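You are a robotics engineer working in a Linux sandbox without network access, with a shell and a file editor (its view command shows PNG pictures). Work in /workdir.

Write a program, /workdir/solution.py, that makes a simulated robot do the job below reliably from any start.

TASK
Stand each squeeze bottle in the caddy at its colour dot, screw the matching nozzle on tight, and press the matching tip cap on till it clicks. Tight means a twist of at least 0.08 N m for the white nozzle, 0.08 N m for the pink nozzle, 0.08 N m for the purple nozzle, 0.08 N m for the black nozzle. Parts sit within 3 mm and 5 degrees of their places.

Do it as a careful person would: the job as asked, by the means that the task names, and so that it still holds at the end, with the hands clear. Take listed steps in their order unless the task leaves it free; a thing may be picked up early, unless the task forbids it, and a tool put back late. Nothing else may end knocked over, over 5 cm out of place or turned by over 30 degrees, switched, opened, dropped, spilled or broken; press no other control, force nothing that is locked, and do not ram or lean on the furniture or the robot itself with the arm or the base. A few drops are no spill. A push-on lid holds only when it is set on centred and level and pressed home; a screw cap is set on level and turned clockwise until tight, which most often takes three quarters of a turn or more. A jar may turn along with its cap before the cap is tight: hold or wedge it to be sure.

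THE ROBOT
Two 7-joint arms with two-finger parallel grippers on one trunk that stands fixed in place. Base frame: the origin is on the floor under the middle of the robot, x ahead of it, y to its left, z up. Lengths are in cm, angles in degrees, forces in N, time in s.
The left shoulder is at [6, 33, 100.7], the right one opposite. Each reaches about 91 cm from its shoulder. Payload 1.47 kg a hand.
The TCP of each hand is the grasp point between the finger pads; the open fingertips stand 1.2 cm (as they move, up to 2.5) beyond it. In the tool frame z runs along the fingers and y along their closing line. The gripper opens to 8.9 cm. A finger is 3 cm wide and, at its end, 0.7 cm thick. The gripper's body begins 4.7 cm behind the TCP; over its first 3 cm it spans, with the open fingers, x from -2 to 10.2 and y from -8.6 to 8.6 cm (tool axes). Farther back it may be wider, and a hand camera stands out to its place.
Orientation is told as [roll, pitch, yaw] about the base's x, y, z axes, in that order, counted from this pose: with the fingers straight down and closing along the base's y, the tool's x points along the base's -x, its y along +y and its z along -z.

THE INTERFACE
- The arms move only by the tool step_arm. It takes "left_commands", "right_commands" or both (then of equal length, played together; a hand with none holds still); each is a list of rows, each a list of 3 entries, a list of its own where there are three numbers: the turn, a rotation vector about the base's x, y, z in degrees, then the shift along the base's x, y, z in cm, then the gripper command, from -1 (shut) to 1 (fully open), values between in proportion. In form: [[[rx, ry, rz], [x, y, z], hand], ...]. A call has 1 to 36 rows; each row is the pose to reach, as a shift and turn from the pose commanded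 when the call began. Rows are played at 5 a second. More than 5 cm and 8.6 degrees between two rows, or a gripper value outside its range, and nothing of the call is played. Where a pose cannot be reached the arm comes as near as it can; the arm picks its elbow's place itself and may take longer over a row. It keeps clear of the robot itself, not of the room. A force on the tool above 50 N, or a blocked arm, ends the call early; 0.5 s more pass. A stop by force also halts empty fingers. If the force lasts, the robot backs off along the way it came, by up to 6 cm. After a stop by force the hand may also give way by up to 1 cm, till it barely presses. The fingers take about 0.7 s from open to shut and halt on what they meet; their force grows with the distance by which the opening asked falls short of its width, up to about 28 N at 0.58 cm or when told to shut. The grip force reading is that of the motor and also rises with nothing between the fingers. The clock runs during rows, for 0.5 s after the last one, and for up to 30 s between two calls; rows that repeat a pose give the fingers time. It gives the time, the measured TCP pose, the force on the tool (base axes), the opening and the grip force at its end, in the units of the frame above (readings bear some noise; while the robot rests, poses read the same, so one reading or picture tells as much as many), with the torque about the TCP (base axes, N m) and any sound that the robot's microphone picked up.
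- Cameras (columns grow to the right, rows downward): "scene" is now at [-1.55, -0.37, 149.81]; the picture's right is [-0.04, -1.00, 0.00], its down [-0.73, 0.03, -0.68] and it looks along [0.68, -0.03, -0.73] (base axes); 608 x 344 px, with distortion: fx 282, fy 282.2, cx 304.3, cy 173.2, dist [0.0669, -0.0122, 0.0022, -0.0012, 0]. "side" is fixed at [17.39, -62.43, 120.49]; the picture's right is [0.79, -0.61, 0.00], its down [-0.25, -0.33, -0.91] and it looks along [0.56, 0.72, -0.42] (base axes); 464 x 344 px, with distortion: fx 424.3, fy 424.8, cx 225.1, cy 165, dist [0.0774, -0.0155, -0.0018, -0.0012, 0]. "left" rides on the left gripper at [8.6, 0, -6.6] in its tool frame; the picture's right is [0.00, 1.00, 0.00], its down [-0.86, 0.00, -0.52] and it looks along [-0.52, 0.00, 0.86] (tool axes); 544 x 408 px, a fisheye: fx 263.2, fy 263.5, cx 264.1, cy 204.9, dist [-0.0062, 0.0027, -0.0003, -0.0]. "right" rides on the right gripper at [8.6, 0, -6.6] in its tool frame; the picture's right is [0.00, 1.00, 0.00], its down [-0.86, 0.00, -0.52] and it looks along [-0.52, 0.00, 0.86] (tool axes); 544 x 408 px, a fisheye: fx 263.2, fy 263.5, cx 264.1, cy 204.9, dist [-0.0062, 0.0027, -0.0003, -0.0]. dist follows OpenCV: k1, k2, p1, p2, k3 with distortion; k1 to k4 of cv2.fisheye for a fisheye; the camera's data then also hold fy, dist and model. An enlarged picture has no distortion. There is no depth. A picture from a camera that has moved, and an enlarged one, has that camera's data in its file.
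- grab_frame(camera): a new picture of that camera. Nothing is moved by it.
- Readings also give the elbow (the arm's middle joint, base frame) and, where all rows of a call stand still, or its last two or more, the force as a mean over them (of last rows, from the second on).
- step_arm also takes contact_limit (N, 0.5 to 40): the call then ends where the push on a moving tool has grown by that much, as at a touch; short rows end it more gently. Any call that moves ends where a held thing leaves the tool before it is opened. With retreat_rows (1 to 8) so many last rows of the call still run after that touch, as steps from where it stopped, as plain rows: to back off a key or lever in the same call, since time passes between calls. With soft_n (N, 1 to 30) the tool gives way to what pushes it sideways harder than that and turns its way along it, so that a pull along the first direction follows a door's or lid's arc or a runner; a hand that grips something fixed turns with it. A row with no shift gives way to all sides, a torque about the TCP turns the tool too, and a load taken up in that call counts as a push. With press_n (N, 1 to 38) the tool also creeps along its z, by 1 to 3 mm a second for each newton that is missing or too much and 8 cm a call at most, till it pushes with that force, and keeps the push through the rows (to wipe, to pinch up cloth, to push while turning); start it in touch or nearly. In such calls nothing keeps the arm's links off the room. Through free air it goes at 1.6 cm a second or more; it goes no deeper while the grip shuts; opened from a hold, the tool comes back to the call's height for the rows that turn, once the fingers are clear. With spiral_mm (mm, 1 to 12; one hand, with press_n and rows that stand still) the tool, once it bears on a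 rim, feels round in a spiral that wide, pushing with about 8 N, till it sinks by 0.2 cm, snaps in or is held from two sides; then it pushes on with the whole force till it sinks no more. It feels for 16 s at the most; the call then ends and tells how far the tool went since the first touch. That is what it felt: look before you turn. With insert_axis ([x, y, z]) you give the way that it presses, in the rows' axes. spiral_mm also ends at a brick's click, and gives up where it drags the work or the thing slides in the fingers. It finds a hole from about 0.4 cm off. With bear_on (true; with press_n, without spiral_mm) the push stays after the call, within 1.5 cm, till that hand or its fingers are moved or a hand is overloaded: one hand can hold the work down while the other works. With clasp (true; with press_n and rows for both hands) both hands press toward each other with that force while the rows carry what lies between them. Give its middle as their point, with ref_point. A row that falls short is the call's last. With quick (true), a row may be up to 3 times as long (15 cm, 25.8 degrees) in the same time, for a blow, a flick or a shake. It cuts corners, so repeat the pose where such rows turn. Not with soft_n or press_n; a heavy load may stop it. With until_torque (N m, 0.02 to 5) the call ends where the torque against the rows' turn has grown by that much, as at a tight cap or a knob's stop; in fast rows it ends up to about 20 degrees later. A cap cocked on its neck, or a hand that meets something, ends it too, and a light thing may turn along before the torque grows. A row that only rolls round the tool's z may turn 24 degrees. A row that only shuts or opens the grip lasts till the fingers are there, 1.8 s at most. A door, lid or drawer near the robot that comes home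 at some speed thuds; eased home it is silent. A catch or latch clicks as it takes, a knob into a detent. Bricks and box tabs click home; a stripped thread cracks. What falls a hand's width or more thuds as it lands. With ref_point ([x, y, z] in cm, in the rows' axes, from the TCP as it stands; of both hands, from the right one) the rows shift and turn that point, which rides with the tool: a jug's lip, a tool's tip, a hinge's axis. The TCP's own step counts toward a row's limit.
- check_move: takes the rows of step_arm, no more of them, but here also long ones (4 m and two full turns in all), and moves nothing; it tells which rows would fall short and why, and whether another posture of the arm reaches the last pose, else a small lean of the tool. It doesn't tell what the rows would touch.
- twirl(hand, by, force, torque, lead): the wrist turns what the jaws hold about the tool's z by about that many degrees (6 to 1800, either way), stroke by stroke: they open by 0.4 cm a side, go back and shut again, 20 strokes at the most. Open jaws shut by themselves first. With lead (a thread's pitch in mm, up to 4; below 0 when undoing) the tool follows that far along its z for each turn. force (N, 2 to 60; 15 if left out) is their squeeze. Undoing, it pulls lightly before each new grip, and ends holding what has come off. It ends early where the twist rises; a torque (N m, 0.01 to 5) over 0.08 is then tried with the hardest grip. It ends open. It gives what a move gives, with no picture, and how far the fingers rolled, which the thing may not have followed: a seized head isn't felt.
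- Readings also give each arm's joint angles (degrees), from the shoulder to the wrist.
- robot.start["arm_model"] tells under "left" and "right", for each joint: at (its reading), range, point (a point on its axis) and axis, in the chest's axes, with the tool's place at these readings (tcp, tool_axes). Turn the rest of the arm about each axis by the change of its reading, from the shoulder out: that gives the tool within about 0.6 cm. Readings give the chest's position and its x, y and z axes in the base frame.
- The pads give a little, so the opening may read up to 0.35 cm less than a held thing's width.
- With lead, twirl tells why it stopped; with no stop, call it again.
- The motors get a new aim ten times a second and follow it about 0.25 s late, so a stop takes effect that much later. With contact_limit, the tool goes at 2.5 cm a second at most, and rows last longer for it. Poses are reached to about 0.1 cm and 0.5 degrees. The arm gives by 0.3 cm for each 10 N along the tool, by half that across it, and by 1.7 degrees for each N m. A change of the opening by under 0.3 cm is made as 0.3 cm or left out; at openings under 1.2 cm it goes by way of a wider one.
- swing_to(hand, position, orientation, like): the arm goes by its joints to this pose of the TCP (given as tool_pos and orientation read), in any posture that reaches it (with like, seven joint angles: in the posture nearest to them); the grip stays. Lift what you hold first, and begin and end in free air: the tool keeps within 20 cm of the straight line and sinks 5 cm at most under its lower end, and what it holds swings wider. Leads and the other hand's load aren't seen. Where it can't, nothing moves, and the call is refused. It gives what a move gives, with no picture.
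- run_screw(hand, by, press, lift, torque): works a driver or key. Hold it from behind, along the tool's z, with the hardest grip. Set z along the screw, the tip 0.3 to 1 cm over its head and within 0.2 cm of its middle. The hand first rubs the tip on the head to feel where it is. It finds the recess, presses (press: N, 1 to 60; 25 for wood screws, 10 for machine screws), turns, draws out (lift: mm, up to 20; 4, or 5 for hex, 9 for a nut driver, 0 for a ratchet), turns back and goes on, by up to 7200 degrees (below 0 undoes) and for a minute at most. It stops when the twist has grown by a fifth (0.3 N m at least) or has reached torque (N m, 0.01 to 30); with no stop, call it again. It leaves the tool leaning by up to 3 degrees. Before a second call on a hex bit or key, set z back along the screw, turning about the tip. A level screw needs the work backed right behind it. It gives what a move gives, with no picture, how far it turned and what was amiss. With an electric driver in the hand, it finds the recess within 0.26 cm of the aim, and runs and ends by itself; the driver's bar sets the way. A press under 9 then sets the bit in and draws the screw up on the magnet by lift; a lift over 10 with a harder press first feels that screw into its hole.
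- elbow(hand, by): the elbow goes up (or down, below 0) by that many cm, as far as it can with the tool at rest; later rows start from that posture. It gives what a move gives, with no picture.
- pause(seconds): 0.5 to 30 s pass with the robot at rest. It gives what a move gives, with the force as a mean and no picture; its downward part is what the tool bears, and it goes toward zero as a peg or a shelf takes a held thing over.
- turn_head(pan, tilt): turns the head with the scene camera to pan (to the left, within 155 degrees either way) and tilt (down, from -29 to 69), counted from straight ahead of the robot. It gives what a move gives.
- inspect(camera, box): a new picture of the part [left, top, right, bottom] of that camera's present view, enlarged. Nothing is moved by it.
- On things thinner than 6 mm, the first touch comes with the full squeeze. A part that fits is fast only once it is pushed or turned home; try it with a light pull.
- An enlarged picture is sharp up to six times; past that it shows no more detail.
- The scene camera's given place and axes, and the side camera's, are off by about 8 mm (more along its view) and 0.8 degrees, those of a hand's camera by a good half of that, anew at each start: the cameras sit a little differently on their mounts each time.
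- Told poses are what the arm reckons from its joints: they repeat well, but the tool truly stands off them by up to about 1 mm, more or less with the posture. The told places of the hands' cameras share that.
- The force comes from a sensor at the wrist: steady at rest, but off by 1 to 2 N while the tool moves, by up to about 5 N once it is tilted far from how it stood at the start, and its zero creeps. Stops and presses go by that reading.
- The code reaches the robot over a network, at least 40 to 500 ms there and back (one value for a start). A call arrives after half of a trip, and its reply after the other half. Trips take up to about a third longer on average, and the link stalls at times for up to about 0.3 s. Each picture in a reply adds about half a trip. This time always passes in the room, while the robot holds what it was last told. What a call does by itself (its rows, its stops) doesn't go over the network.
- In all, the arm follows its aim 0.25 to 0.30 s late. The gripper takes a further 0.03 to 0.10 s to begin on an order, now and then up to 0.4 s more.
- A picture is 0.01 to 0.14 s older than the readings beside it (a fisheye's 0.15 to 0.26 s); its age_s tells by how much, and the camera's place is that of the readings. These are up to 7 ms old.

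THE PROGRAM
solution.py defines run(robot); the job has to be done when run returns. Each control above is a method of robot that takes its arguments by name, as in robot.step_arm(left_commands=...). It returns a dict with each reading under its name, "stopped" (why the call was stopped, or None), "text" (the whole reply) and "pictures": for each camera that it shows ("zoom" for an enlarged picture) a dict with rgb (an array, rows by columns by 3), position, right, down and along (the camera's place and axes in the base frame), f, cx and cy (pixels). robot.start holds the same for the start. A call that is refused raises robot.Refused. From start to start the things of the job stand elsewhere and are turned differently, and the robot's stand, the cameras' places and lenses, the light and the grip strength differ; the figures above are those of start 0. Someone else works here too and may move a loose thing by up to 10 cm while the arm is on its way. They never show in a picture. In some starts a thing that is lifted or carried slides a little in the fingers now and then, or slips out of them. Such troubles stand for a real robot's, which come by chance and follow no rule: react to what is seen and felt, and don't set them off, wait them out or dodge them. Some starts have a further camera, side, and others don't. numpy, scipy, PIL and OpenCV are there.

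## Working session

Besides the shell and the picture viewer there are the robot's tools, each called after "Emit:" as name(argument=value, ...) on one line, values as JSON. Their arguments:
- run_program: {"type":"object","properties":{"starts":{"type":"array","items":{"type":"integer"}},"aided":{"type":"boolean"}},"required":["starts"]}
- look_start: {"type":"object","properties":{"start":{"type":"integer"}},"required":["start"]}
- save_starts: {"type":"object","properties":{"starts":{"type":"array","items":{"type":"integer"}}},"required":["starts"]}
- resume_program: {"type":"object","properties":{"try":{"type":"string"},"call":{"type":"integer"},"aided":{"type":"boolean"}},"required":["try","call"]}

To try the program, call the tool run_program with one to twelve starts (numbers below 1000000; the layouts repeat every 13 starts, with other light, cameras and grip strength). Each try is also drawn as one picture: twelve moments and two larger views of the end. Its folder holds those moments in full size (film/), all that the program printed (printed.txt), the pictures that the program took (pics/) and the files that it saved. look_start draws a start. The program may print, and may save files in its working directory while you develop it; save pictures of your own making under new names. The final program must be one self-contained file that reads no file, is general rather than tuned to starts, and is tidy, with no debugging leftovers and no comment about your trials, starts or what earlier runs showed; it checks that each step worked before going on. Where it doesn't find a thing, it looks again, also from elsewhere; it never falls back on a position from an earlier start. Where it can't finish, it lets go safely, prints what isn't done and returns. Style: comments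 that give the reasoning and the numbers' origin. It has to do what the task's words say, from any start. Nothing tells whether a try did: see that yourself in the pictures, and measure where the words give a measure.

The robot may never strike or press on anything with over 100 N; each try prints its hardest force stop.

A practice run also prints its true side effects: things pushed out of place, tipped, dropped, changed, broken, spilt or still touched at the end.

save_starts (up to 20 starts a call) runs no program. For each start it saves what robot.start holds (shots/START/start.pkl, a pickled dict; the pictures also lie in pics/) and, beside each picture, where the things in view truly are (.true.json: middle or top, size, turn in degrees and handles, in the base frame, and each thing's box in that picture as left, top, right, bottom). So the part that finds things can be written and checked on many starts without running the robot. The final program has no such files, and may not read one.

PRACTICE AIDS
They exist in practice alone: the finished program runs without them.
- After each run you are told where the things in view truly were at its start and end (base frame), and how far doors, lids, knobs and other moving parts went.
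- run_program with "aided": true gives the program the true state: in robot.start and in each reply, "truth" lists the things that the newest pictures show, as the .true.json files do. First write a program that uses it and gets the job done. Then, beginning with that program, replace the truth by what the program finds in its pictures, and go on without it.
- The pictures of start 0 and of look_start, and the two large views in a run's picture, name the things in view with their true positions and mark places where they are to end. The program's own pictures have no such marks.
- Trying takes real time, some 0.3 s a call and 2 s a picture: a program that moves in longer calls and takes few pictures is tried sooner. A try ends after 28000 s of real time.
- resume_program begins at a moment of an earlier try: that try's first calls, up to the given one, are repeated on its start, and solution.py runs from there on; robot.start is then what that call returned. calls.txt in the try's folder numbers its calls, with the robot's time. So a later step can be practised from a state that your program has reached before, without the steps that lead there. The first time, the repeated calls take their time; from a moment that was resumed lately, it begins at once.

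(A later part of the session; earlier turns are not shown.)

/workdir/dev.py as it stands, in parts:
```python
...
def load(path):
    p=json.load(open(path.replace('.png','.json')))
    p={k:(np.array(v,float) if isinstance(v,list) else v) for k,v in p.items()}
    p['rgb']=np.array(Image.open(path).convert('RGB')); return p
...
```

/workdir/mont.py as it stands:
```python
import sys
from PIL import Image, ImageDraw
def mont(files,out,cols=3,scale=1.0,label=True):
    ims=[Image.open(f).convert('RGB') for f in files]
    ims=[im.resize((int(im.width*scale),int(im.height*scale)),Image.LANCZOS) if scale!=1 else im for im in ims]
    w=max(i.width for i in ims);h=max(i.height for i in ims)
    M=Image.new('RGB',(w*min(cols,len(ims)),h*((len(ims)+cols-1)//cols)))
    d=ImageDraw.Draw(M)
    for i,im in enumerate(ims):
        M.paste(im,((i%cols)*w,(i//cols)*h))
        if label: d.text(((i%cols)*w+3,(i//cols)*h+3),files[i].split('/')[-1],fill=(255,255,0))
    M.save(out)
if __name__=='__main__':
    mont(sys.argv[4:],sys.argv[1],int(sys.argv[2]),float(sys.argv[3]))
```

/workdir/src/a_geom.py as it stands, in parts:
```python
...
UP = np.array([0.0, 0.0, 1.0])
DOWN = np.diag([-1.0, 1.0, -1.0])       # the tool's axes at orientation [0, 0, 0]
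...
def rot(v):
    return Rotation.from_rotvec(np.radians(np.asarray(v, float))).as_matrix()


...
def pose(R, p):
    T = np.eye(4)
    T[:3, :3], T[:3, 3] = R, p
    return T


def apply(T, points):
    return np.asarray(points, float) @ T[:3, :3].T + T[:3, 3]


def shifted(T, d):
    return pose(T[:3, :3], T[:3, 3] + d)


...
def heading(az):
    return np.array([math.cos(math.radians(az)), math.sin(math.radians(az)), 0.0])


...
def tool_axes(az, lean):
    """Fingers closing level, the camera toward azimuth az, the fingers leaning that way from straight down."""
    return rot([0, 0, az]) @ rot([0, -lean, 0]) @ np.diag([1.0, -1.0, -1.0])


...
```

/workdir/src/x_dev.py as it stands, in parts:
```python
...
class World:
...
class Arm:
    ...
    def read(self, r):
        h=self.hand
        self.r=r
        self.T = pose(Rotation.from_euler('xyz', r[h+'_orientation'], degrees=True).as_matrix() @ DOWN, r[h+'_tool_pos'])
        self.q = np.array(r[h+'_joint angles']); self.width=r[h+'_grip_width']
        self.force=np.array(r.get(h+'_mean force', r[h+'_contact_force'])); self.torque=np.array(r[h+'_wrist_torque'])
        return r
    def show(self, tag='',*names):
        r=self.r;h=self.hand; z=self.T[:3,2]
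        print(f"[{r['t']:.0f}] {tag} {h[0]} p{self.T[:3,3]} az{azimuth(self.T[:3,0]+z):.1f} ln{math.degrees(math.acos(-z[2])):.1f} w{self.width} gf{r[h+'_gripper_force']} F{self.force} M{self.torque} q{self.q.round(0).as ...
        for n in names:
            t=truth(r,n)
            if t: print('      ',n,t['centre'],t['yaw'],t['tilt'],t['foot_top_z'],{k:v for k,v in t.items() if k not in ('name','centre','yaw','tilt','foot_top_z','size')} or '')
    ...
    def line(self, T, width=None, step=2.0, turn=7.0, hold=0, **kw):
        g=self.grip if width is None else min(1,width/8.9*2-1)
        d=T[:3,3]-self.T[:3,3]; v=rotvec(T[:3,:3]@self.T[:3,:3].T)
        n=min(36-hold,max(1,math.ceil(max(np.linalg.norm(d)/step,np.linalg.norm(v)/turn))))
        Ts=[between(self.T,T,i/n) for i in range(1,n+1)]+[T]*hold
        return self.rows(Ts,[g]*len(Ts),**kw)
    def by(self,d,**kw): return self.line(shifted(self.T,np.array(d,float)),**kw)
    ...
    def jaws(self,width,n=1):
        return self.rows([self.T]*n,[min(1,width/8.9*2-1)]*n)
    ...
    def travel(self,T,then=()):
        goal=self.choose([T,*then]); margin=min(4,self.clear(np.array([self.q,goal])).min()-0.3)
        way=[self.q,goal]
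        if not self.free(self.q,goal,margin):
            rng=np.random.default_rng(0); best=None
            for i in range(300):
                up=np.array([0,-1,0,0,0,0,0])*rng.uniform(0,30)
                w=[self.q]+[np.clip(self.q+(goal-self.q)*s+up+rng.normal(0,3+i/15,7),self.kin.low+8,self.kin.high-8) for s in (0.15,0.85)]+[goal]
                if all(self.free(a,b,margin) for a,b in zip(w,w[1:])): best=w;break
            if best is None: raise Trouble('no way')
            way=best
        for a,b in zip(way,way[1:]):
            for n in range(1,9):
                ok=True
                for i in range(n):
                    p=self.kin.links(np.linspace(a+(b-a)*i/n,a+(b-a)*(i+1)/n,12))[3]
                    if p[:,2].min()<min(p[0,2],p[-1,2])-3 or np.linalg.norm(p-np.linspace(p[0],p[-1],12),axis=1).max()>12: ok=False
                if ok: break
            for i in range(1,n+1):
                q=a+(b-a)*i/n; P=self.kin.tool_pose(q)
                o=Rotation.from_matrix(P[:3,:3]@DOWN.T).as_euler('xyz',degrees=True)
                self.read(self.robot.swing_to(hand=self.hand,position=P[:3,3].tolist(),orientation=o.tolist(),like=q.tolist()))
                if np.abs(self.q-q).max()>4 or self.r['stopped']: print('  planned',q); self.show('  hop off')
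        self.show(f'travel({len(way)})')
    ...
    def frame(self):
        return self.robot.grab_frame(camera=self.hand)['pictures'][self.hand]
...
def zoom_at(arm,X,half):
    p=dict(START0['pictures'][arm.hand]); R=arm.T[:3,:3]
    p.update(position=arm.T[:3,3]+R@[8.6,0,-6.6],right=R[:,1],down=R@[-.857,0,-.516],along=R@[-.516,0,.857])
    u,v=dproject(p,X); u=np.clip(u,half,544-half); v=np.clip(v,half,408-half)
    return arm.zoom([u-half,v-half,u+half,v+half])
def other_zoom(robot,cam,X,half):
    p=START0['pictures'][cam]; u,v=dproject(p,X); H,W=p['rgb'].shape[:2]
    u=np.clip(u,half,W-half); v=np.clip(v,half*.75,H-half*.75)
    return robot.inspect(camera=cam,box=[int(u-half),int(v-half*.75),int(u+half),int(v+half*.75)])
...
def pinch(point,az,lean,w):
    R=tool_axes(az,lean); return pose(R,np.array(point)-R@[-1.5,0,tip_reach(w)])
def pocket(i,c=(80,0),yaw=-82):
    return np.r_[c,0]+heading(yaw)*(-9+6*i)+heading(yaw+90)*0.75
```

```bash
cd /workdir
cat > e6.py <<'E'
def run(robot):
    W=World(); W.blocks['bottles']=(70,0,0,20,40,0,82)
    R=Arm(robot,'right',W); R.show('start')
    name='pink tip cap'; N='pink nozzle'
    R.by([-3,0,7]); R.jaws(3.0)
    az=167; c=np.array([62.4,1.7,74.7]); base=c-heading(az)*0.8
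    G=pinch(base-heading(az)*0.5+UP*(-0.7+0.1),az,0,1.3)
    R.travel(shifted(G,UP*11),[G]); R.line(shifted(G,UP*1)); R.line(G); R.frame(); R.jaws(0); R.show('grip',name)
    held=np.linalg.inv(R.T)@pose(rot([0,0,az])@rot([0,90,0]),base); print(held)
    R.by([0,0,11]); zoom_at(R,apply(R.T,[0,0,1.8]),50); R.show('lifted',name)
    c=np.array([80.33,3.05,85.3])
    P=pose(rot([0,0,20]),c)@np.linalg.inv(held)
    R.travel(shifted(P,UP*5),[P,shifted(P,-2*UP)]); R.line(P,hold=1); R.line(P); R.show('over',name,N); zoom_at(R,apply(R.T,[-1,0,1.8]),50); other_zoom(robot,'side',pocket(1)+UP*84,39)
    R.by([0,0,-2.5],step=0.15,contact_limit=3); R.show('down',name,N);  zoom_at(R,apply(R.T,[-1,0,1.8]),50)
    for i in range(10):
        R.by([0,0,-0.08],hold=2); R.show('push',name)
        if 'click' in R.r['text'] or R.force[2]>30: break
    R.jaws(2.5); R.show('open',name); R.by([0,0,4]); R.show('up',name,N); other_zoom(robot,'side',pocket(1)+UP*84,39);  zoom_at(R,c,50)
E
python3 - <<'E'
s=open('src/x_dev.py').read()
s=s.replace("for n in range(1,9):","for n in range(math.ceil(np.abs(b-a).max()/50),12):")
open('src/x_dev.py','w').write(s)
E
cat src/a_geom.py src/b_arm.py src/x_dev.py e6.py > solution.py; sed -n 158,161p runs/010_start0/calls.txt
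```

```text
158 243.4 s step_arm
159 244.5 s step_arm
160 247.4 s step_arm
161 248.7 s step_arm
```

Emit:
resume_program(try="010_start0", call=159, aided=true)

```text
start 0: the program ran to its end; ended at 293 s after 38 calls; force stops 0; side effects: none; picture: runs/011_start0/film.png
truly, at the start (base frame, cm): bottle caddy middle [80.0, 0.0, 75.6], turned -82.0 degrees; white squeeze bottle middle [70.5, -9.7, 77.8], turned -172.0 degrees; pink squeeze bottle middle [70.6, -2.0, 77.8], turned -103.0 degrees; purple squeeze bottle middle [61.8, -23.6, 77.8], turned -7.0 degrees; black squeeze bottle middle [53.5, 14.8, 77.8], turned 90.0 degrees; white nozzle middle [71.0, -15.1, 75.7], turned 179.0 degrees; white tip cap middle [59.2, -6.5, 74.7], turned 108.0 degrees; pink nozzle middle [60.0, -11.7, 75.3], turned -81.0 degrees; pink tip cap middle [62.4, 1.7, 74.7], turned 167.0 degrees; purple nozzle middle [71.2, 17.2, 75.3], turned 170.0 degrees; purple tip cap middle [49.0, -23.2, 74.7], turned -96.0 degrees; black nozzle middle [62.6, 10.5, 75.3], turned 48.0 degrees; black tip cap middle [50.4, -8.1, 74.7], turned -90.0 degrees; green dosing cup middle [54.2, -29.8, 76.0], turned 180.0 degrees; green dosing cup middle [54.2, -36.4, 76.0], turned 180.0 degrees; green dosing cup middle [54.2, -43.0, 76.0], turned 180.0 degrees
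truly, at the end (base frame, cm): bottle caddy middle [80.0, 0.0, 75.6], turned -82.0 degrees; white squeeze bottle middle [79.5, 9.1, 78.6], turned -172.0 degrees; pink squeeze bottle middle [80.3, 3.1, 78.6], turned -83.0 degrees; purple squeeze bottle middle [61.8, -23.6, 77.8], turned -7.0 degrees; black squeeze bottle middle [53.5, 14.8, 77.8], turned 90.0 degrees; white nozzle middle [71.0, -15.1, 75.7], turned 179.0 degrees; white tip cap middle [59.2, -6.5, 74.7], turned 108.0 degrees; pink nozzle middle [80.3, 3.1, 83.0], turned 20.0 degrees; pink tip cap middle [80.4, 3.2, 84.6], turned 174.0 degrees; purple nozzle middle [71.2, 17.2, 75.3], turned 170.0 degrees; purple tip cap middle [49.0, -23.2, 74.7], turned -96.0 degrees; black nozzle middle [62.6, 10.5, 75.3], turned 48.0 degrees; black tip cap middle [50.4, -8.1, 74.7], turned -90.0 degrees; leaflet middle [98.2, -3.4, 87.3], turned -90.0 degrees; label card middle [62.0, 43.0, 91.1], turned -90.0 degrees; date stamp middle [80.0, 38.0, 94.8], turned -90.0 degrees
.0] 19.0 0 [81.2, 84.7] 
[278] push r p[78.51  2.46 84.71] az19.6 ln90.0 w1.28 gf27.8 F[ 0.04 -0.9   2.87] M[-0.07  0.05 -0.04] q[  62   72  -49   78 -154   37 -153] 
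       pink tip cap [80.2, 3.1, 84.6] 174.0 0 [83.7, 85.4] 
[279] push r p[78.56  2.45 84.69] az19.6 ln90.0 w1.28 gf27.1 F[ 0.14 -0.98  4.01] M[-0.08  0.07 -0.04] q[  62   72  -49   78 -154   38 -153] 
       pink tip cap [80.3, 3.1, 84.6] 174.0 0 [83.7, 85.4] 
[280] push r p[78.53  2.45 84.69] az19.6 ln90.0 w1.28 gf28.1 F[ 0.3  -1.02  4.28] M[-0.07  0.05 -0.03] q[  62   72  -49   78 -154   38 -153] 
       pink tip cap [80.2, 3.1, 84.6] 174.0 0 [83.7, 85.4] 
[282] push r p[78.52  2.45 84.69] az19.5 ln90.1 w1.28 gf27.7 F[ 0.44 -1.08  4.96] M[-0.07  0.04 -0.04] q[  62   72  -49   78 -154   38 -153] 
       pink tip cap [80.2, 3.1, 84.6] 174.0 0 [83.7, 85.4] 
[283] push r p[78.56  2.48 84.66] az19.7 ln90.2 w1.28 gf27.7 F[-0.59 -1.41  6.26] M[-0.06  0.03 -0.06] q[  62   72  -49   78 -154   38 -153] 
       pink tip cap [80.3, 3.1, 84.6] 174.0 0 [83.7, 85.4] 
[284] push r p[78.56  2.49 84.66] az19.5 ln90.3 w1.28 gf27.9 F[-0.49 -1.45  6.98] M[-0.06  0.01 -0.07] q[  62   72  -49   78 -154   38 -153] 
       pink tip cap [80.3, 3.1, 84.5] 174.0 0 [83.7, 85.4] 
[286] push r p[78.56  2.49 84.65] az19.6 ln90.3 w1.28 gf28.3 F[-0.48 -1.36  7.08] M[-0.06  0.01 -0.06] q[  62   72  -49   78 -154   38 -153] 
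       pink tip cap [80.3, 3.1, 84.5] 174.0 0 [83.7, 85.4] 
[287] push r p[78.57  2.5  84.65] az19.6 ln90.4 w1.28 gf27.9 F[-0.84 -1.62  8.01] M[-0.06  0.01 -0.07] q[  62   72  -49   77 -154   38 -153] 
       pink tip cap [80.3, 3.1, 84.5] 174.0 0 [83.7, 85.4] 
[288] push r p[78.6   2.51 84.64] az19.5 ln90.5 w1.28 gf28.1 F[-1.19 -1.79  9.02] M[-0.06 -0.02 -0.07] q[  62   72  -49   77 -154   38 -153] 
       pink tip cap [80.3, 3.2, 84.5] 174.0 0 [83.7, 85.4] 
[289] push r p[78.64  2.53 84.66] az19.5 ln90.6 w1.28 gf28.0 F[-1.36 -2.01  9.91] M[-0.05 -0.01 -0.04] q[  62   72  -49   77 -154   38 -153] 
       pink tip cap [80.4, 3.2, 84.5] 174.0 0 [83.7, 85.4] 
[291] open r p[78.63  2.52 84.67] az19.5 ln90.6 w2.48 gf0.0 F[-0.54 -0.44  1.05] M[-0.09  0.13  0.  ] q[  62   72  -49   77 -154   38 -153] 
       pink tip cap [80.4, 3.2, 84.6] 174.0 0 [83.7, 85.4] 
[292] up r p[78.45  2.47 87.83] az19.9 ln90.0 w2.48 gf0.0 F[-0.5 -0.4  0.8] M[-0.1   0.15  0.  ] q[  63   68  -51   79 -157   36 -152] 
       pink tip cap [80.4, 3.2, 84.6] 174.0 0 [83.7, 85.4] 
       pink nozzle [80.3, 3.1, 83.0] 20.0 0 [81.2, 84.7]
```

```bash
cd /workdir; cut -c1-250 runs/011_start0/printed.txt | head -20;  python3 mont.py v/a.png 4 0.8 $(ls runs/011_start0/pics/*.png | grep -v /000_ | tail -7)
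```

```text
[244] start r p[79.43  3.1  84.34] az-13.1 ln49.7 w3.52 gf0.1 F[0.31 1.02 0.12] M[-0.07  0.01 -0.05] q[ 62  85 -71  56  44  34  41] 
[255] travel(4) r p[62.29  1.71 87.66] az167.3 ln0.2 w3.01 gf0.0 F[ 0.3 -0.3  0. ] M[0.02 0.06 0.  ] q[  32   43    0   69    0   67 -135] 
[259] grip r p[62.15  1.71 76.61] az166.8 ln0.3 w1.36 gf28.3 F[ 0.26  0.11 -0.33] M[-0.03  0.03  0.  ] q[  31   51    1   75   -1   54 -134] 
       pink tip cap [62.4, 1.6, 74.7] -110.0 90 [74.0, 75.4] 
[[ 0.    0.    1.   -1.04]
 [-0.   -1.    0.    0.04]
 [ 1.   -0.   -0.    1.91]
 [ 0.    0.    0.    1.  ]]
[261] lifted r p[62.21  1.69 87.55] az166.9 ln0.1 w1.36 gf28.2 F[ 0.3 -0.1 -0.5] M[-0.01  0.04  0.  ] q[  30   43    3   70   -2   67 -134] 
       pink tip cap [62.5, 1.6, 85.6] -106.0 90 [84.9, 86.3] 
[270] travel(4) r p[78.54  2.4  91.35] az20.0 ln89.6 w1.28 gf28.1 F[-0.8 -0.3  0.5] M[-0.07  0.11 -0.01] q[  57   58  -40   81 -162   36 -161] 
[272] over r p[78.54  2.46 86.35] az19.9 ln90.0 w1.28 gf27.9 F[-0.7 -0.1  0.6] M[-0.08  0.12 -0.05] q[  62   70  -50   79 -156   37 -152] 
       pink tip cap [80.2, 3.1, 86.2] 174.0 0 [85.4, 87.0] 
       pink nozzle [80.3, 3.1, 83.0] 18.0 0 [81.2, 84.7] 
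[276] down r p[78.59  2.49 84.7 ] az19.8 ln90.2 w1.28 gf28.0 F[-0.4 -0.8  1.8] M[-0.08  0.1  -0.01] q[  62   72  -49   78 -154   38 -153] ["stopped in row 15 (right hand): the force on the tool changed by as much as was asked; the commanded pose now 
       pink tip cap [80.3, 3.1, 84.6] 174.0 0 [83.7, 85.4] 
       pink nozzle [80.3, 3.1, 83.0] 19.0 0 [81.2, 84.7] 
[278] push r p[78.51  2.46 84.71] az19.6 ln90.0 w1.28 gf27.8 F[ 0.04 -0.9   2.87] M[-0.07  0.05 -0.04] q[  62   72  -49   78 -154   37 -153] 
       pink tip cap [80.2, 3.1, 84.6] 174.0 0 [83.7, 85.4] 
[279] push r p[78.56  2.45 84.69] az19.6 ln90.0 w1.28 gf27.1 F[ 0.14 -0.98  4.01] M[-0.08  0.07 -0.04] q[  62   72  -49   78 -154   38 -153] 
```

View /workdir/v/a.png

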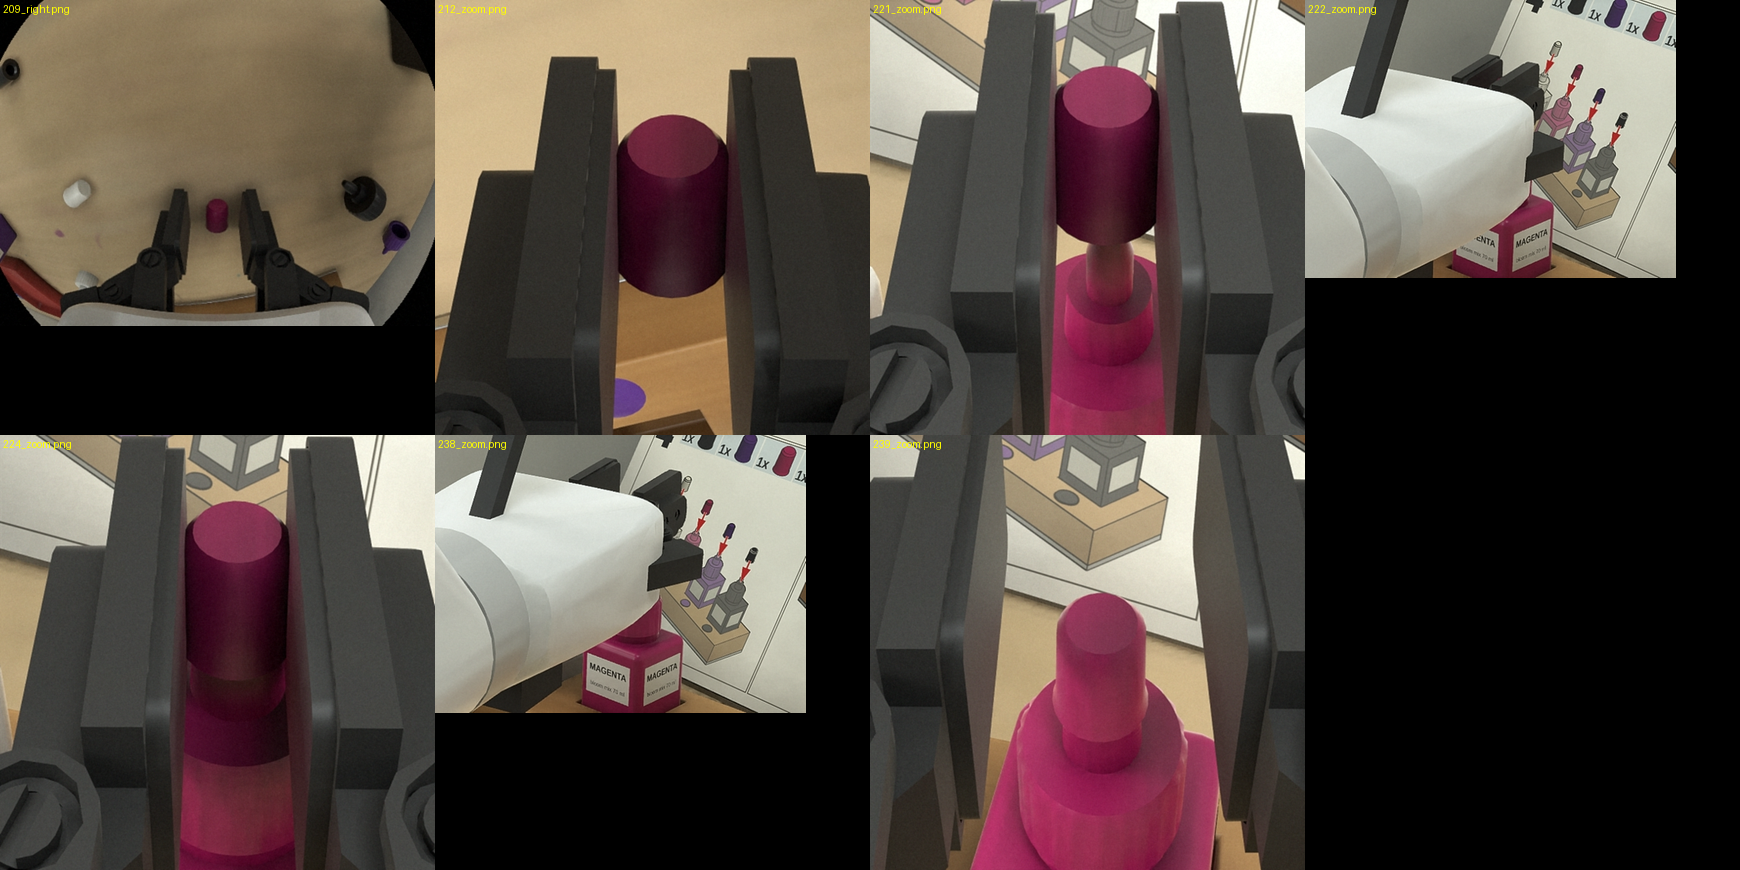

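```bash
cd /workdir; cat > e7.py <<'E'
def run(robot):
    W=World(); W.blocks['bottles']=(70,0,0,20,40,0,82)
    R=Arm(robot,'right',W); R.show('start')
    name='pink tip cap'; N='pink nozzle'
    for i in range(14):
        R.by([0,0,-0.15],hold=2); R.show('push',name)
        if 'click' in R.r['text'] or R.force[2]>36: break
    print(R.r['text']); print(R.r.keys())
    R.by([0,0,0.15*i+0.9],step=0.3,hold=2); R.show('ease',name,N)
    R.by([0,0,0.3],step=0.3,hold=2); R.show('pull',name,N,'pink squeeze bottle')
    R.by([0,0,-0.3],step=0.3,hold=2)
    R.jaws(2.5); R.show('open',name); R.by([0,0,4]); R.show('up',name,N); other_zoom(robot,'side',pocket(1)+UP*84,39);  zoom_at(R,[80.3,3.1,84.5],50)
E
cat src/a_geom.py src/b_arm.py src/x_dev.py e7.py > solution.py; tail -6 runs/011_start0/calls.txt
```

```text
192 288.1 s step_arm
193 289.4 s step_arm
194 291.3 s step_arm
195 292.5 s step_arm
196 292.7 s inspect
197 292.9 s inspect
```

Emit:
resume_program(try="011_start0", call=193, aided=true)

```text
start 0: the program ran to its end; ended at 316 s after 21 calls; force stops 0; side effects: none; picture: runs/012_start0/film.png
truly, at the start (base frame, cm): bottle caddy middle [80.0, 0.0, 75.6], turned -82.0 degrees; white squeeze bottle middle [70.5, -9.7, 77.8], turned -172.0 degrees; pink squeeze bottle middle [70.6, -2.0, 77.8], turned -103.0 degrees; purple squeeze bottle middle [61.8, -23.6, 77.8], turned -7.0 degrees; black squeeze bottle middle [53.5, 14.8, 77.8], turned 90.0 degrees; white nozzle middle [71.0, -15.1, 75.7], turned 179.0 degrees; white tip cap middle [59.2, -6.5, 74.7], turned 108.0 degrees; pink nozzle middle [60.0, -11.7, 75.3], turned -81.0 degrees; pink tip cap middle [62.4, 1.7, 74.7], turned 167.0 degrees; purple nozzle middle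 [71.2, 17.2, 75.3], turned 170.0 degrees; purple tip cap middle [49.0, -23.2, 74.7], turned -96.0 degrees; black nozzle middle [62.6, 10.5, 75.3], turned 48.0 degrees; black tip cap middle [50.4, -8.1, 74.7], turned -90.0 degrees; green dosing cup middle [54.2, -29.8, 76.0], turned 180.0 degrees; green dosing cup middle [54.2, -36.4, 76.0], turned 180.0 degrees; green dosing cup middle [54.2, -43.0, 76.0], turned 180.0 degrees
truly, at the end (base frame, cm): bottle caddy middle [80.0, 0.0, 75.6], turned -82.0 degrees; white squeeze bottle middle [79.5, 9.1, 78.6], turned -172.0 degrees; pink squeeze bottle middle [80.3, 3.0, 78.6], turned -82.0 degrees; purple squeeze bottle middle [61.8, -23.6, 77.8], turned -7.0 degrees; black squeeze bottle middle [53.5, 14.8, 77.8], turned 90.0 degrees; white nozzle middle [71.0, -15.1, 75.7], turned 179.0 degrees; white tip cap middle [59.2, -6.5, 74.7], turned 108.0 degrees; pink nozzle middle [80.3, 3.0, 83.0], turned 21.0 degrees; pink tip cap middle [80.3, 3.0, 84.5], turned -160.0 degrees; purple nozzle middle [71.2, 17.2, 75.3], turned 170.0 degrees; purple tip cap middle [49.0, -23.2, 74.7], turned -96.0 degrees; black nozzle middle [62.6, 10.5, 75.3], turned 48.0 degrees; black tip cap middle [50.4, -8.1, 74.7], turned -90.0 degrees; leaflet middle [98.2, -3.4, 87.3], turned -90.0 degrees; label card middle [62.0, 43.0, 91.1], turned -90.0 degrees; date stamp middle [80.0, 38.0, 94.8], turned -90.0 degrees
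ap [80.6, 3.2, 84.5] -160.0 1 [83.6, 85.3] 
t: 307.3
left_tool_pos: [34.89, 44.98, 112.06]
left_orientation: [0.0, 20.1, -149.9]
left_contact_force: [1.1, 0.1, -0.1]
left_mean force: [0.97, 0.3, -0.21]
left_wrist_torque: [0.0, 0.15, 0.03]
left_grip_width: 8.88
left_gripper_force: 0.0
left_joint angles: [-21.2, -48.0, 0.7, 136.9, -2.9, 71.3, 9.9]
left_elbow: [-11.0, 26.31, 124.2]
right_tool_pos: [78.78, 2.55, 84.23]
right_orientation: [179.7, 87.6, 19.6]
right_contact_force: [-6.8, -5.3, 26.8]
right_mean force: [-6.82, -5.29, 26.71]
right_wrist_torque: [0.05, -0.27, -0.04]
right_grip_width: 1.36
right_gripper_force: 27.7
right_joint angles: [61.5, 74.1, -49.4, 76.6, -151.7, 40.2, -153.4]
right_elbow: [23.4, -9.31, 105.4]
right joints allow a turn about the tool's z of: [360.0, -70.0]
chest position: [-0.09, 0.0, 100.7]
chest axes: [[1.0, 0.0, 0.0009], [0.0, 1.0, 0.0001], [-0.0009, -0.0001, 1.0]]
head pan, tilt: [-2.4, 47.3]
dict_keys(['stopped', 'text', 't', 'left_tool_pos', 'left_orientation', 'left_contact_force', 'left_mean force', 'left_wrist_torque', 'left_grip_width', 'left_gripper_force', 'left_joint angles', 'left_elbow', 'right_tool_pos', 'right_orientation', 'right_contact_force', 'right_mean force', 'right_wrist_torque', 'right_grip_width', 'right_gripper_force', 'right_joint angles', 'right_elbow', "right joints allow a turn about the tool's z of", 'chest position', 'chest axes', 'head pan, tilt', 'truth', 'pictures'])
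[310] ease r p[78.52  2.48 84.64] az19.9 ln90.0 w1.36 gf28.2 F[ 0.55 -0.14 -0.95] M[-0.06  0.   -0.03] q[  62   72  -50   78 -154   37 -152] 
       pink tip cap [80.3, 3.2, 84.8] -161.0 1 [84.0, 85.6] 
       pink nozzle [80.3, 3.1, 83.3] 21.0 0 [81.6, 85.1] 
[312] pull r p[78.52  2.5  84.97] az19.9 ln90.0 w1.36 gf28.0 F[ 0.08 -0.3  -0.62] M[-0.06  0.02  0.  ] q[  62   72  -50   78 -155   37 -152] 
       pink tip cap [80.3, 3.2, 85.1] -161.0 1 [84.3, 86.0] 
       pink nozzle [80.3, 3.2, 83.6] 21.0 1 [81.9, 85.4] 
       pink squeeze bottle [80.3, 3.1, 79.3] -82.0 0 [75.4, 83.1] 
[314] open r p[78.49  2.48 84.64] az19.9 ln90.0 w2.53 gf0.0 F[-0.18 -0.24  0.01] M[-0.07  0.09 -0.01] q[  62   72  -50   78 -154   37 -152] 
       pink tip cap [80.3, 3.0, 84.5] -160.0 0 [83.6, 85.3] 
[315] up r p[78.46  2.42 88.67] az19.9 ln90.0 w2.53 gf0.0 F[-0.7 -0.3  0.3] M[-0.06  0.07 -0.03] q[  64   68  -51   80 -158   35 -151] 
       pink tip cap [80.3, 3.0, 84.5] -160.0 0 [83.6, 85.3] 
       pink nozzle [80.3, 3.0, 83.0] 21.0 0 [81.2, 84.7]
```

```bash
cd /workdir; cut -c1-200 runs/012_start0/printed.txt | grep -v "^left\|^right\|^chest" | head -24
```

```text
[289] start r p[78.55  2.47 84.62] az19.8 ln90.7 w1.36 gf28.2 F[-2.1  -2.02  9.53] M[-0.04 -0.02 -0.03] q[  62   72  -49   78 -154   38 -153] 
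[291] push r p[78.56  2.45 84.58] az19.8 ln90.7 w1.36 gf27.9 F[-3.41 -2.9  10.43] M[-0.05 -0.01 -0.01] q[  62   72  -49   78 -154   38 -153] ['heard: snap']
       pink tip cap [80.4, 3.2, 84.5] -161.0 1 [83.6, 85.3] 
[292] push r p[78.57  2.45 84.57] az19.8 ln90.8 w1.36 gf28.1 F[-3.78 -3.17 11.88] M[-0.04 -0.02  0.01] q[  62   73  -49   78 -154   38 -153] 
       pink tip cap [80.4, 3.2, 84.5] -161.0 1 [83.6, 85.3] 
[293] push r p[78.58  2.46 84.57] az19.8 ln90.9 w1.36 gf27.5 F[-4.22 -3.37 13.06] M[-0.04 -0.02  0.  ] q[  62   73  -49   78 -154   39 -153] 
       pink tip cap [80.4, 3.2, 84.5] -161.0 1 [83.6, 85.3] 
[294] push r p[78.61  2.48 84.56] az19.9 ln91.1 w1.36 gf28.2 F[-5.06 -3.76 14.95] M[-0.02 -0.06  0.  ] q[  62   73  -49   77 -153   39 -153] 
       pink tip cap [80.5, 3.2, 84.5] -161.0 1 [83.6, 85.3] 
[296] push r p[78.63  2.49 84.56] az19.8 ln91.2 w1.36 gf27.9 F[-5.54 -4.02 16.14] M[-0.02 -0.08 -0.02] q[  62   73  -49   77 -153   39 -153] 
       pink tip cap [80.5, 3.2, 84.5] -161.0 1 [83.6, 85.3] 
[297] push r p[78.63  2.5  84.54] az19.8 ln91.4 w1.36 gf28.0 F[-4.79 -4.2  17.72] M[ 0.   -0.13  0.  ] q[  62   73  -49   77 -153   39 -153] 
       pink tip cap [80.5, 3.2, 84.5] -161.0 0 [83.6, 85.3] 
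[298] push r p[78.66  2.5  84.51] az19.8 ln91.6 w1.36 gf27.9 F[-4.8  -4.18 18.65] M[ 0.01 -0.18 -0.02] q[  62   73  -49   77 -153   39 -153] 
       pink tip cap [80.5, 3.2, 84.5] -160.0 1 [83.6, 85.3] 
[300] push r p[78.69  2.54 84.51] az19.8 ln91.7 w1.36 gf27.2 F[-5.26 -4.31 19.77] M[ 0.02 -0.22 -0.04] q[  62   73  -49   77 -152   39 -153] 
       pink tip cap [80.5, 3.2, 84.5] -160.0 1 [83.6, 85.3] 
[301] push r p[78.77  2.52 84.39] az19.9 ln91.9 w1.36 gf27.8 F[-5.11 -3.77 20.88] M[ 0.04 -0.24 -0.03] q[  62   74  -49   77 -152   40 -153] 
       pink tip cap [80.6, 3.2, 84.5] -160.0 2 [83.6, 85.3] 
[302] push r p[78.76  2.52 84.37] az19.9 ln92.0 w1.36 gf27.4 F[-4.02 -3.66 21.24] M[ 0.04 -0.26 -0.01] q[  62   74  -49   77 -152   40 -153] 
       pink tip cap [80.6, 3.2, 84.5] -160.0 1 [83.6, 85.3] 
[303] push r p[78.76  2.54 84.24] az19.9 ln92.1 w1.36 gf27.9 F[-4.08 -3.85 21.87] M[ 0.05 -0.27 -0.01] q[  62   74  -49   77 -152   40 -153] 
       pink tip cap [80.6, 3.2, 84.5] -160.0 1 [83.6, 85.3] 
[305] push r p[78.77  2.54 84.23] az19.9 ln92.2 w1.36 gf27.9 F[-5.17 -4.41 23.51] M[ 0.05 -0.27 -0.02] q[  62   74  -49   77 -152   40 -153] 
```

```bash
cd /workdir
cat > e8.py <<'E'
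def run(robot):
    W=World(left=22); W.blocks['bottles']=(70,0,0,20,60,0,85)
    arms=[Arm(robot,h,W) for h in ('left','right')]
    out={'start':{k:v for k,v in robot.start.items()},'shots':[]}
    def park(a):
        s=1 if a.hand=='left' else -1
        a.travel(pose(tool_axes(20*s,15),[33,48*s,110]))
    def keep(a,tag,r):
        out['shots'].append(dict(tag=tag,hand=a.hand,T=a.T.copy(),width=a.width,pic=list(r['pictures'].values())[0],truth=r['truth']))
    park(arms[0])
    for a in arms[::-1]:
        R=tool_axes(0,31); T=pose(R,np.array([66,5,116])-R@[8.6,0,-6.6])
        a.travel(T); a.line(T,hold=2)
        keep(a,'frame',robot.grab_frame(camera=a.hand))
        if a.hand=='right':
            seen=[t for t in out['shots'][-1]['truth'] if any(k in t['name'] for k in ('squeeze','nozzle','tip cap'))]
            keep(a,'survey',robot.inspect(camera=a.hand,box=[94,70,434,340]))
        for box in ([80,235,200,355],[335,235,455,355]):
            keep(a,'finger',robot.inspect(camera=a.hand,box=box))
        for w,box in ((5.0,[165,215,365,355]),(1.5,[204,215,324,335])):
            a.jaws(w); a.line(a.T,hold=1)
            keep(a,'finger',robot.inspect(camera=a.hand,box=box))
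        a.jaws(8.9); park(a)
    pickle.dump(out,open('data.pkl','wb'))
E
cat src/a_geom.py src/b_arm.py src/x_dev.py e8.py > solution.py; python3 - <<'E'
import pickle
exec(open('src/a_geom.py').read())
np.set_printoptions(precision=3,suppress=True,linewidth=170)
for s in range(13):
    d=pickle.load(open(f'shots/{s}/start.pkl','rb'))
    for h in ('left','right')[:1+(s<3)]:
        p=d['pictures'][h]; T=pose(Rotation.from_euler('xyz', d[h+'_orientation'], degrees=True).as_matrix() @ DOWN, d[h+'_tool_pos'])
        M=np.linalg.inv(T)@pose(np.array([p['right'],p['down'],p['along']]).T,p['position'])
        print(s,h,M[:3,3],M[:3,2],p['rgb'].shape,p['f'],p['cx'],p['cy'],p.get('model'),p.get('dist'))
E
```

```text
0 left [ 8.642  0.076 -6.615] [-0.517 -0.001  0.856] (408, 544, 3) 263.2 264.1 204.9 fisheye [-0.006  0.003 -0.    -0.   ]
0 right [ 8.56 -0.09 -6.61] [-0.517 -0.001  0.856] (408, 544, 3) 263.2 264.1 204.9 fisheye [-0.006  0.003 -0.    -0.   ]
1 left [ 8.64  0.08 -6.63] [-0.516 -0.001  0.856] (408, 544, 3) 263.2 264.1 204.9 fisheye [-0.006  0.003 -0.    -0.   ]
1 right [ 8.59  -0.045 -6.63 ] [-0.517  0.     0.856] (408, 544, 3) 263.2 264.1 204.9 fisheye [-0.006  0.003 -0.    -0.   ]
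2 left [ 8.6  -0.1  -6.58] [-0.516  0.     0.856] (408, 544, 3) 263.2 264.1 204.9 fisheye [-0.006  0.003 -0.    -0.   ]
2 right [ 8.722  0.065 -6.605] [-0.517 -0.001  0.856] (408, 544, 3) 263.2 264.1 204.9 fisheye [-0.006  0.003 -0.    -0.   ]
3 left [ 8.6  -0.13 -6.61] [-0.516 -0.     0.857] (408, 544, 3) 263.2 264.1 204.9 fisheye [-0.006  0.003 -0.    -0.   ]
4 left [ 8.569  0.094 -6.575] [-0.518  0.001  0.856] (408, 544, 3) 263.2 264.1 204.9 fisheye [-0.006  0.003 -0.    -0.   ]
5 left [ 8.7    0.066 -6.59 ] [-0.517  0.001  0.856] (408, 544, 3) 263.2 264.1 204.9 fisheye [-0.006  0.003 -0.    -0.   ]
6 left [ 8.62  0.14 -6.57] [-0.516  0.002  0.857] (408, 544, 3) 263.2 264.1 204.9 fisheye [-0.006  0.003 -0.    -0.   ]
7 left [ 8.59  0.11 -6.59] [-0.517 -0.     0.856] (408, 544, 3) 263.2 264.1 204.9 fisheye [-0.006  0.003 -0.    -0.   ]
8 left [ 8.759  0.005 -6.585] [-0.518 -0.001  0.855] (408, 544, 3) 263.2 264.1 204.9 fisheye [-0.006  0.003 -0.    -0.   ]
9 left [ 8.88  0.07 -6.5 ] [-0.518  0.001  0.856] (408, 544, 3) 263.2 264.1 204.9 fisheye [-0.006  0.003 -0.    -0.   ]
10 left [ 8.54  -0.007 -6.57 ] [-0.517 -0.003  0.856] (408, 544, 3) 263.2 264.1 204.9 fisheye [-0.006  0.003 -0.    -0.   ]
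11 left [ 8.688 -0.07  -6.595] [-0.517  0.     0.856] (408, 544, 3) 263.2 264.1 204.9 fisheye [-0.006  0.003 -0.    -0.   ]
12 left [ 8.63   0.087 -6.59 ] [-0.517  0.     0.856] (408, 544, 3) 263.2 264.1 204.9 fisheye [-0.006  0.003 -0.    -0.   ]
```

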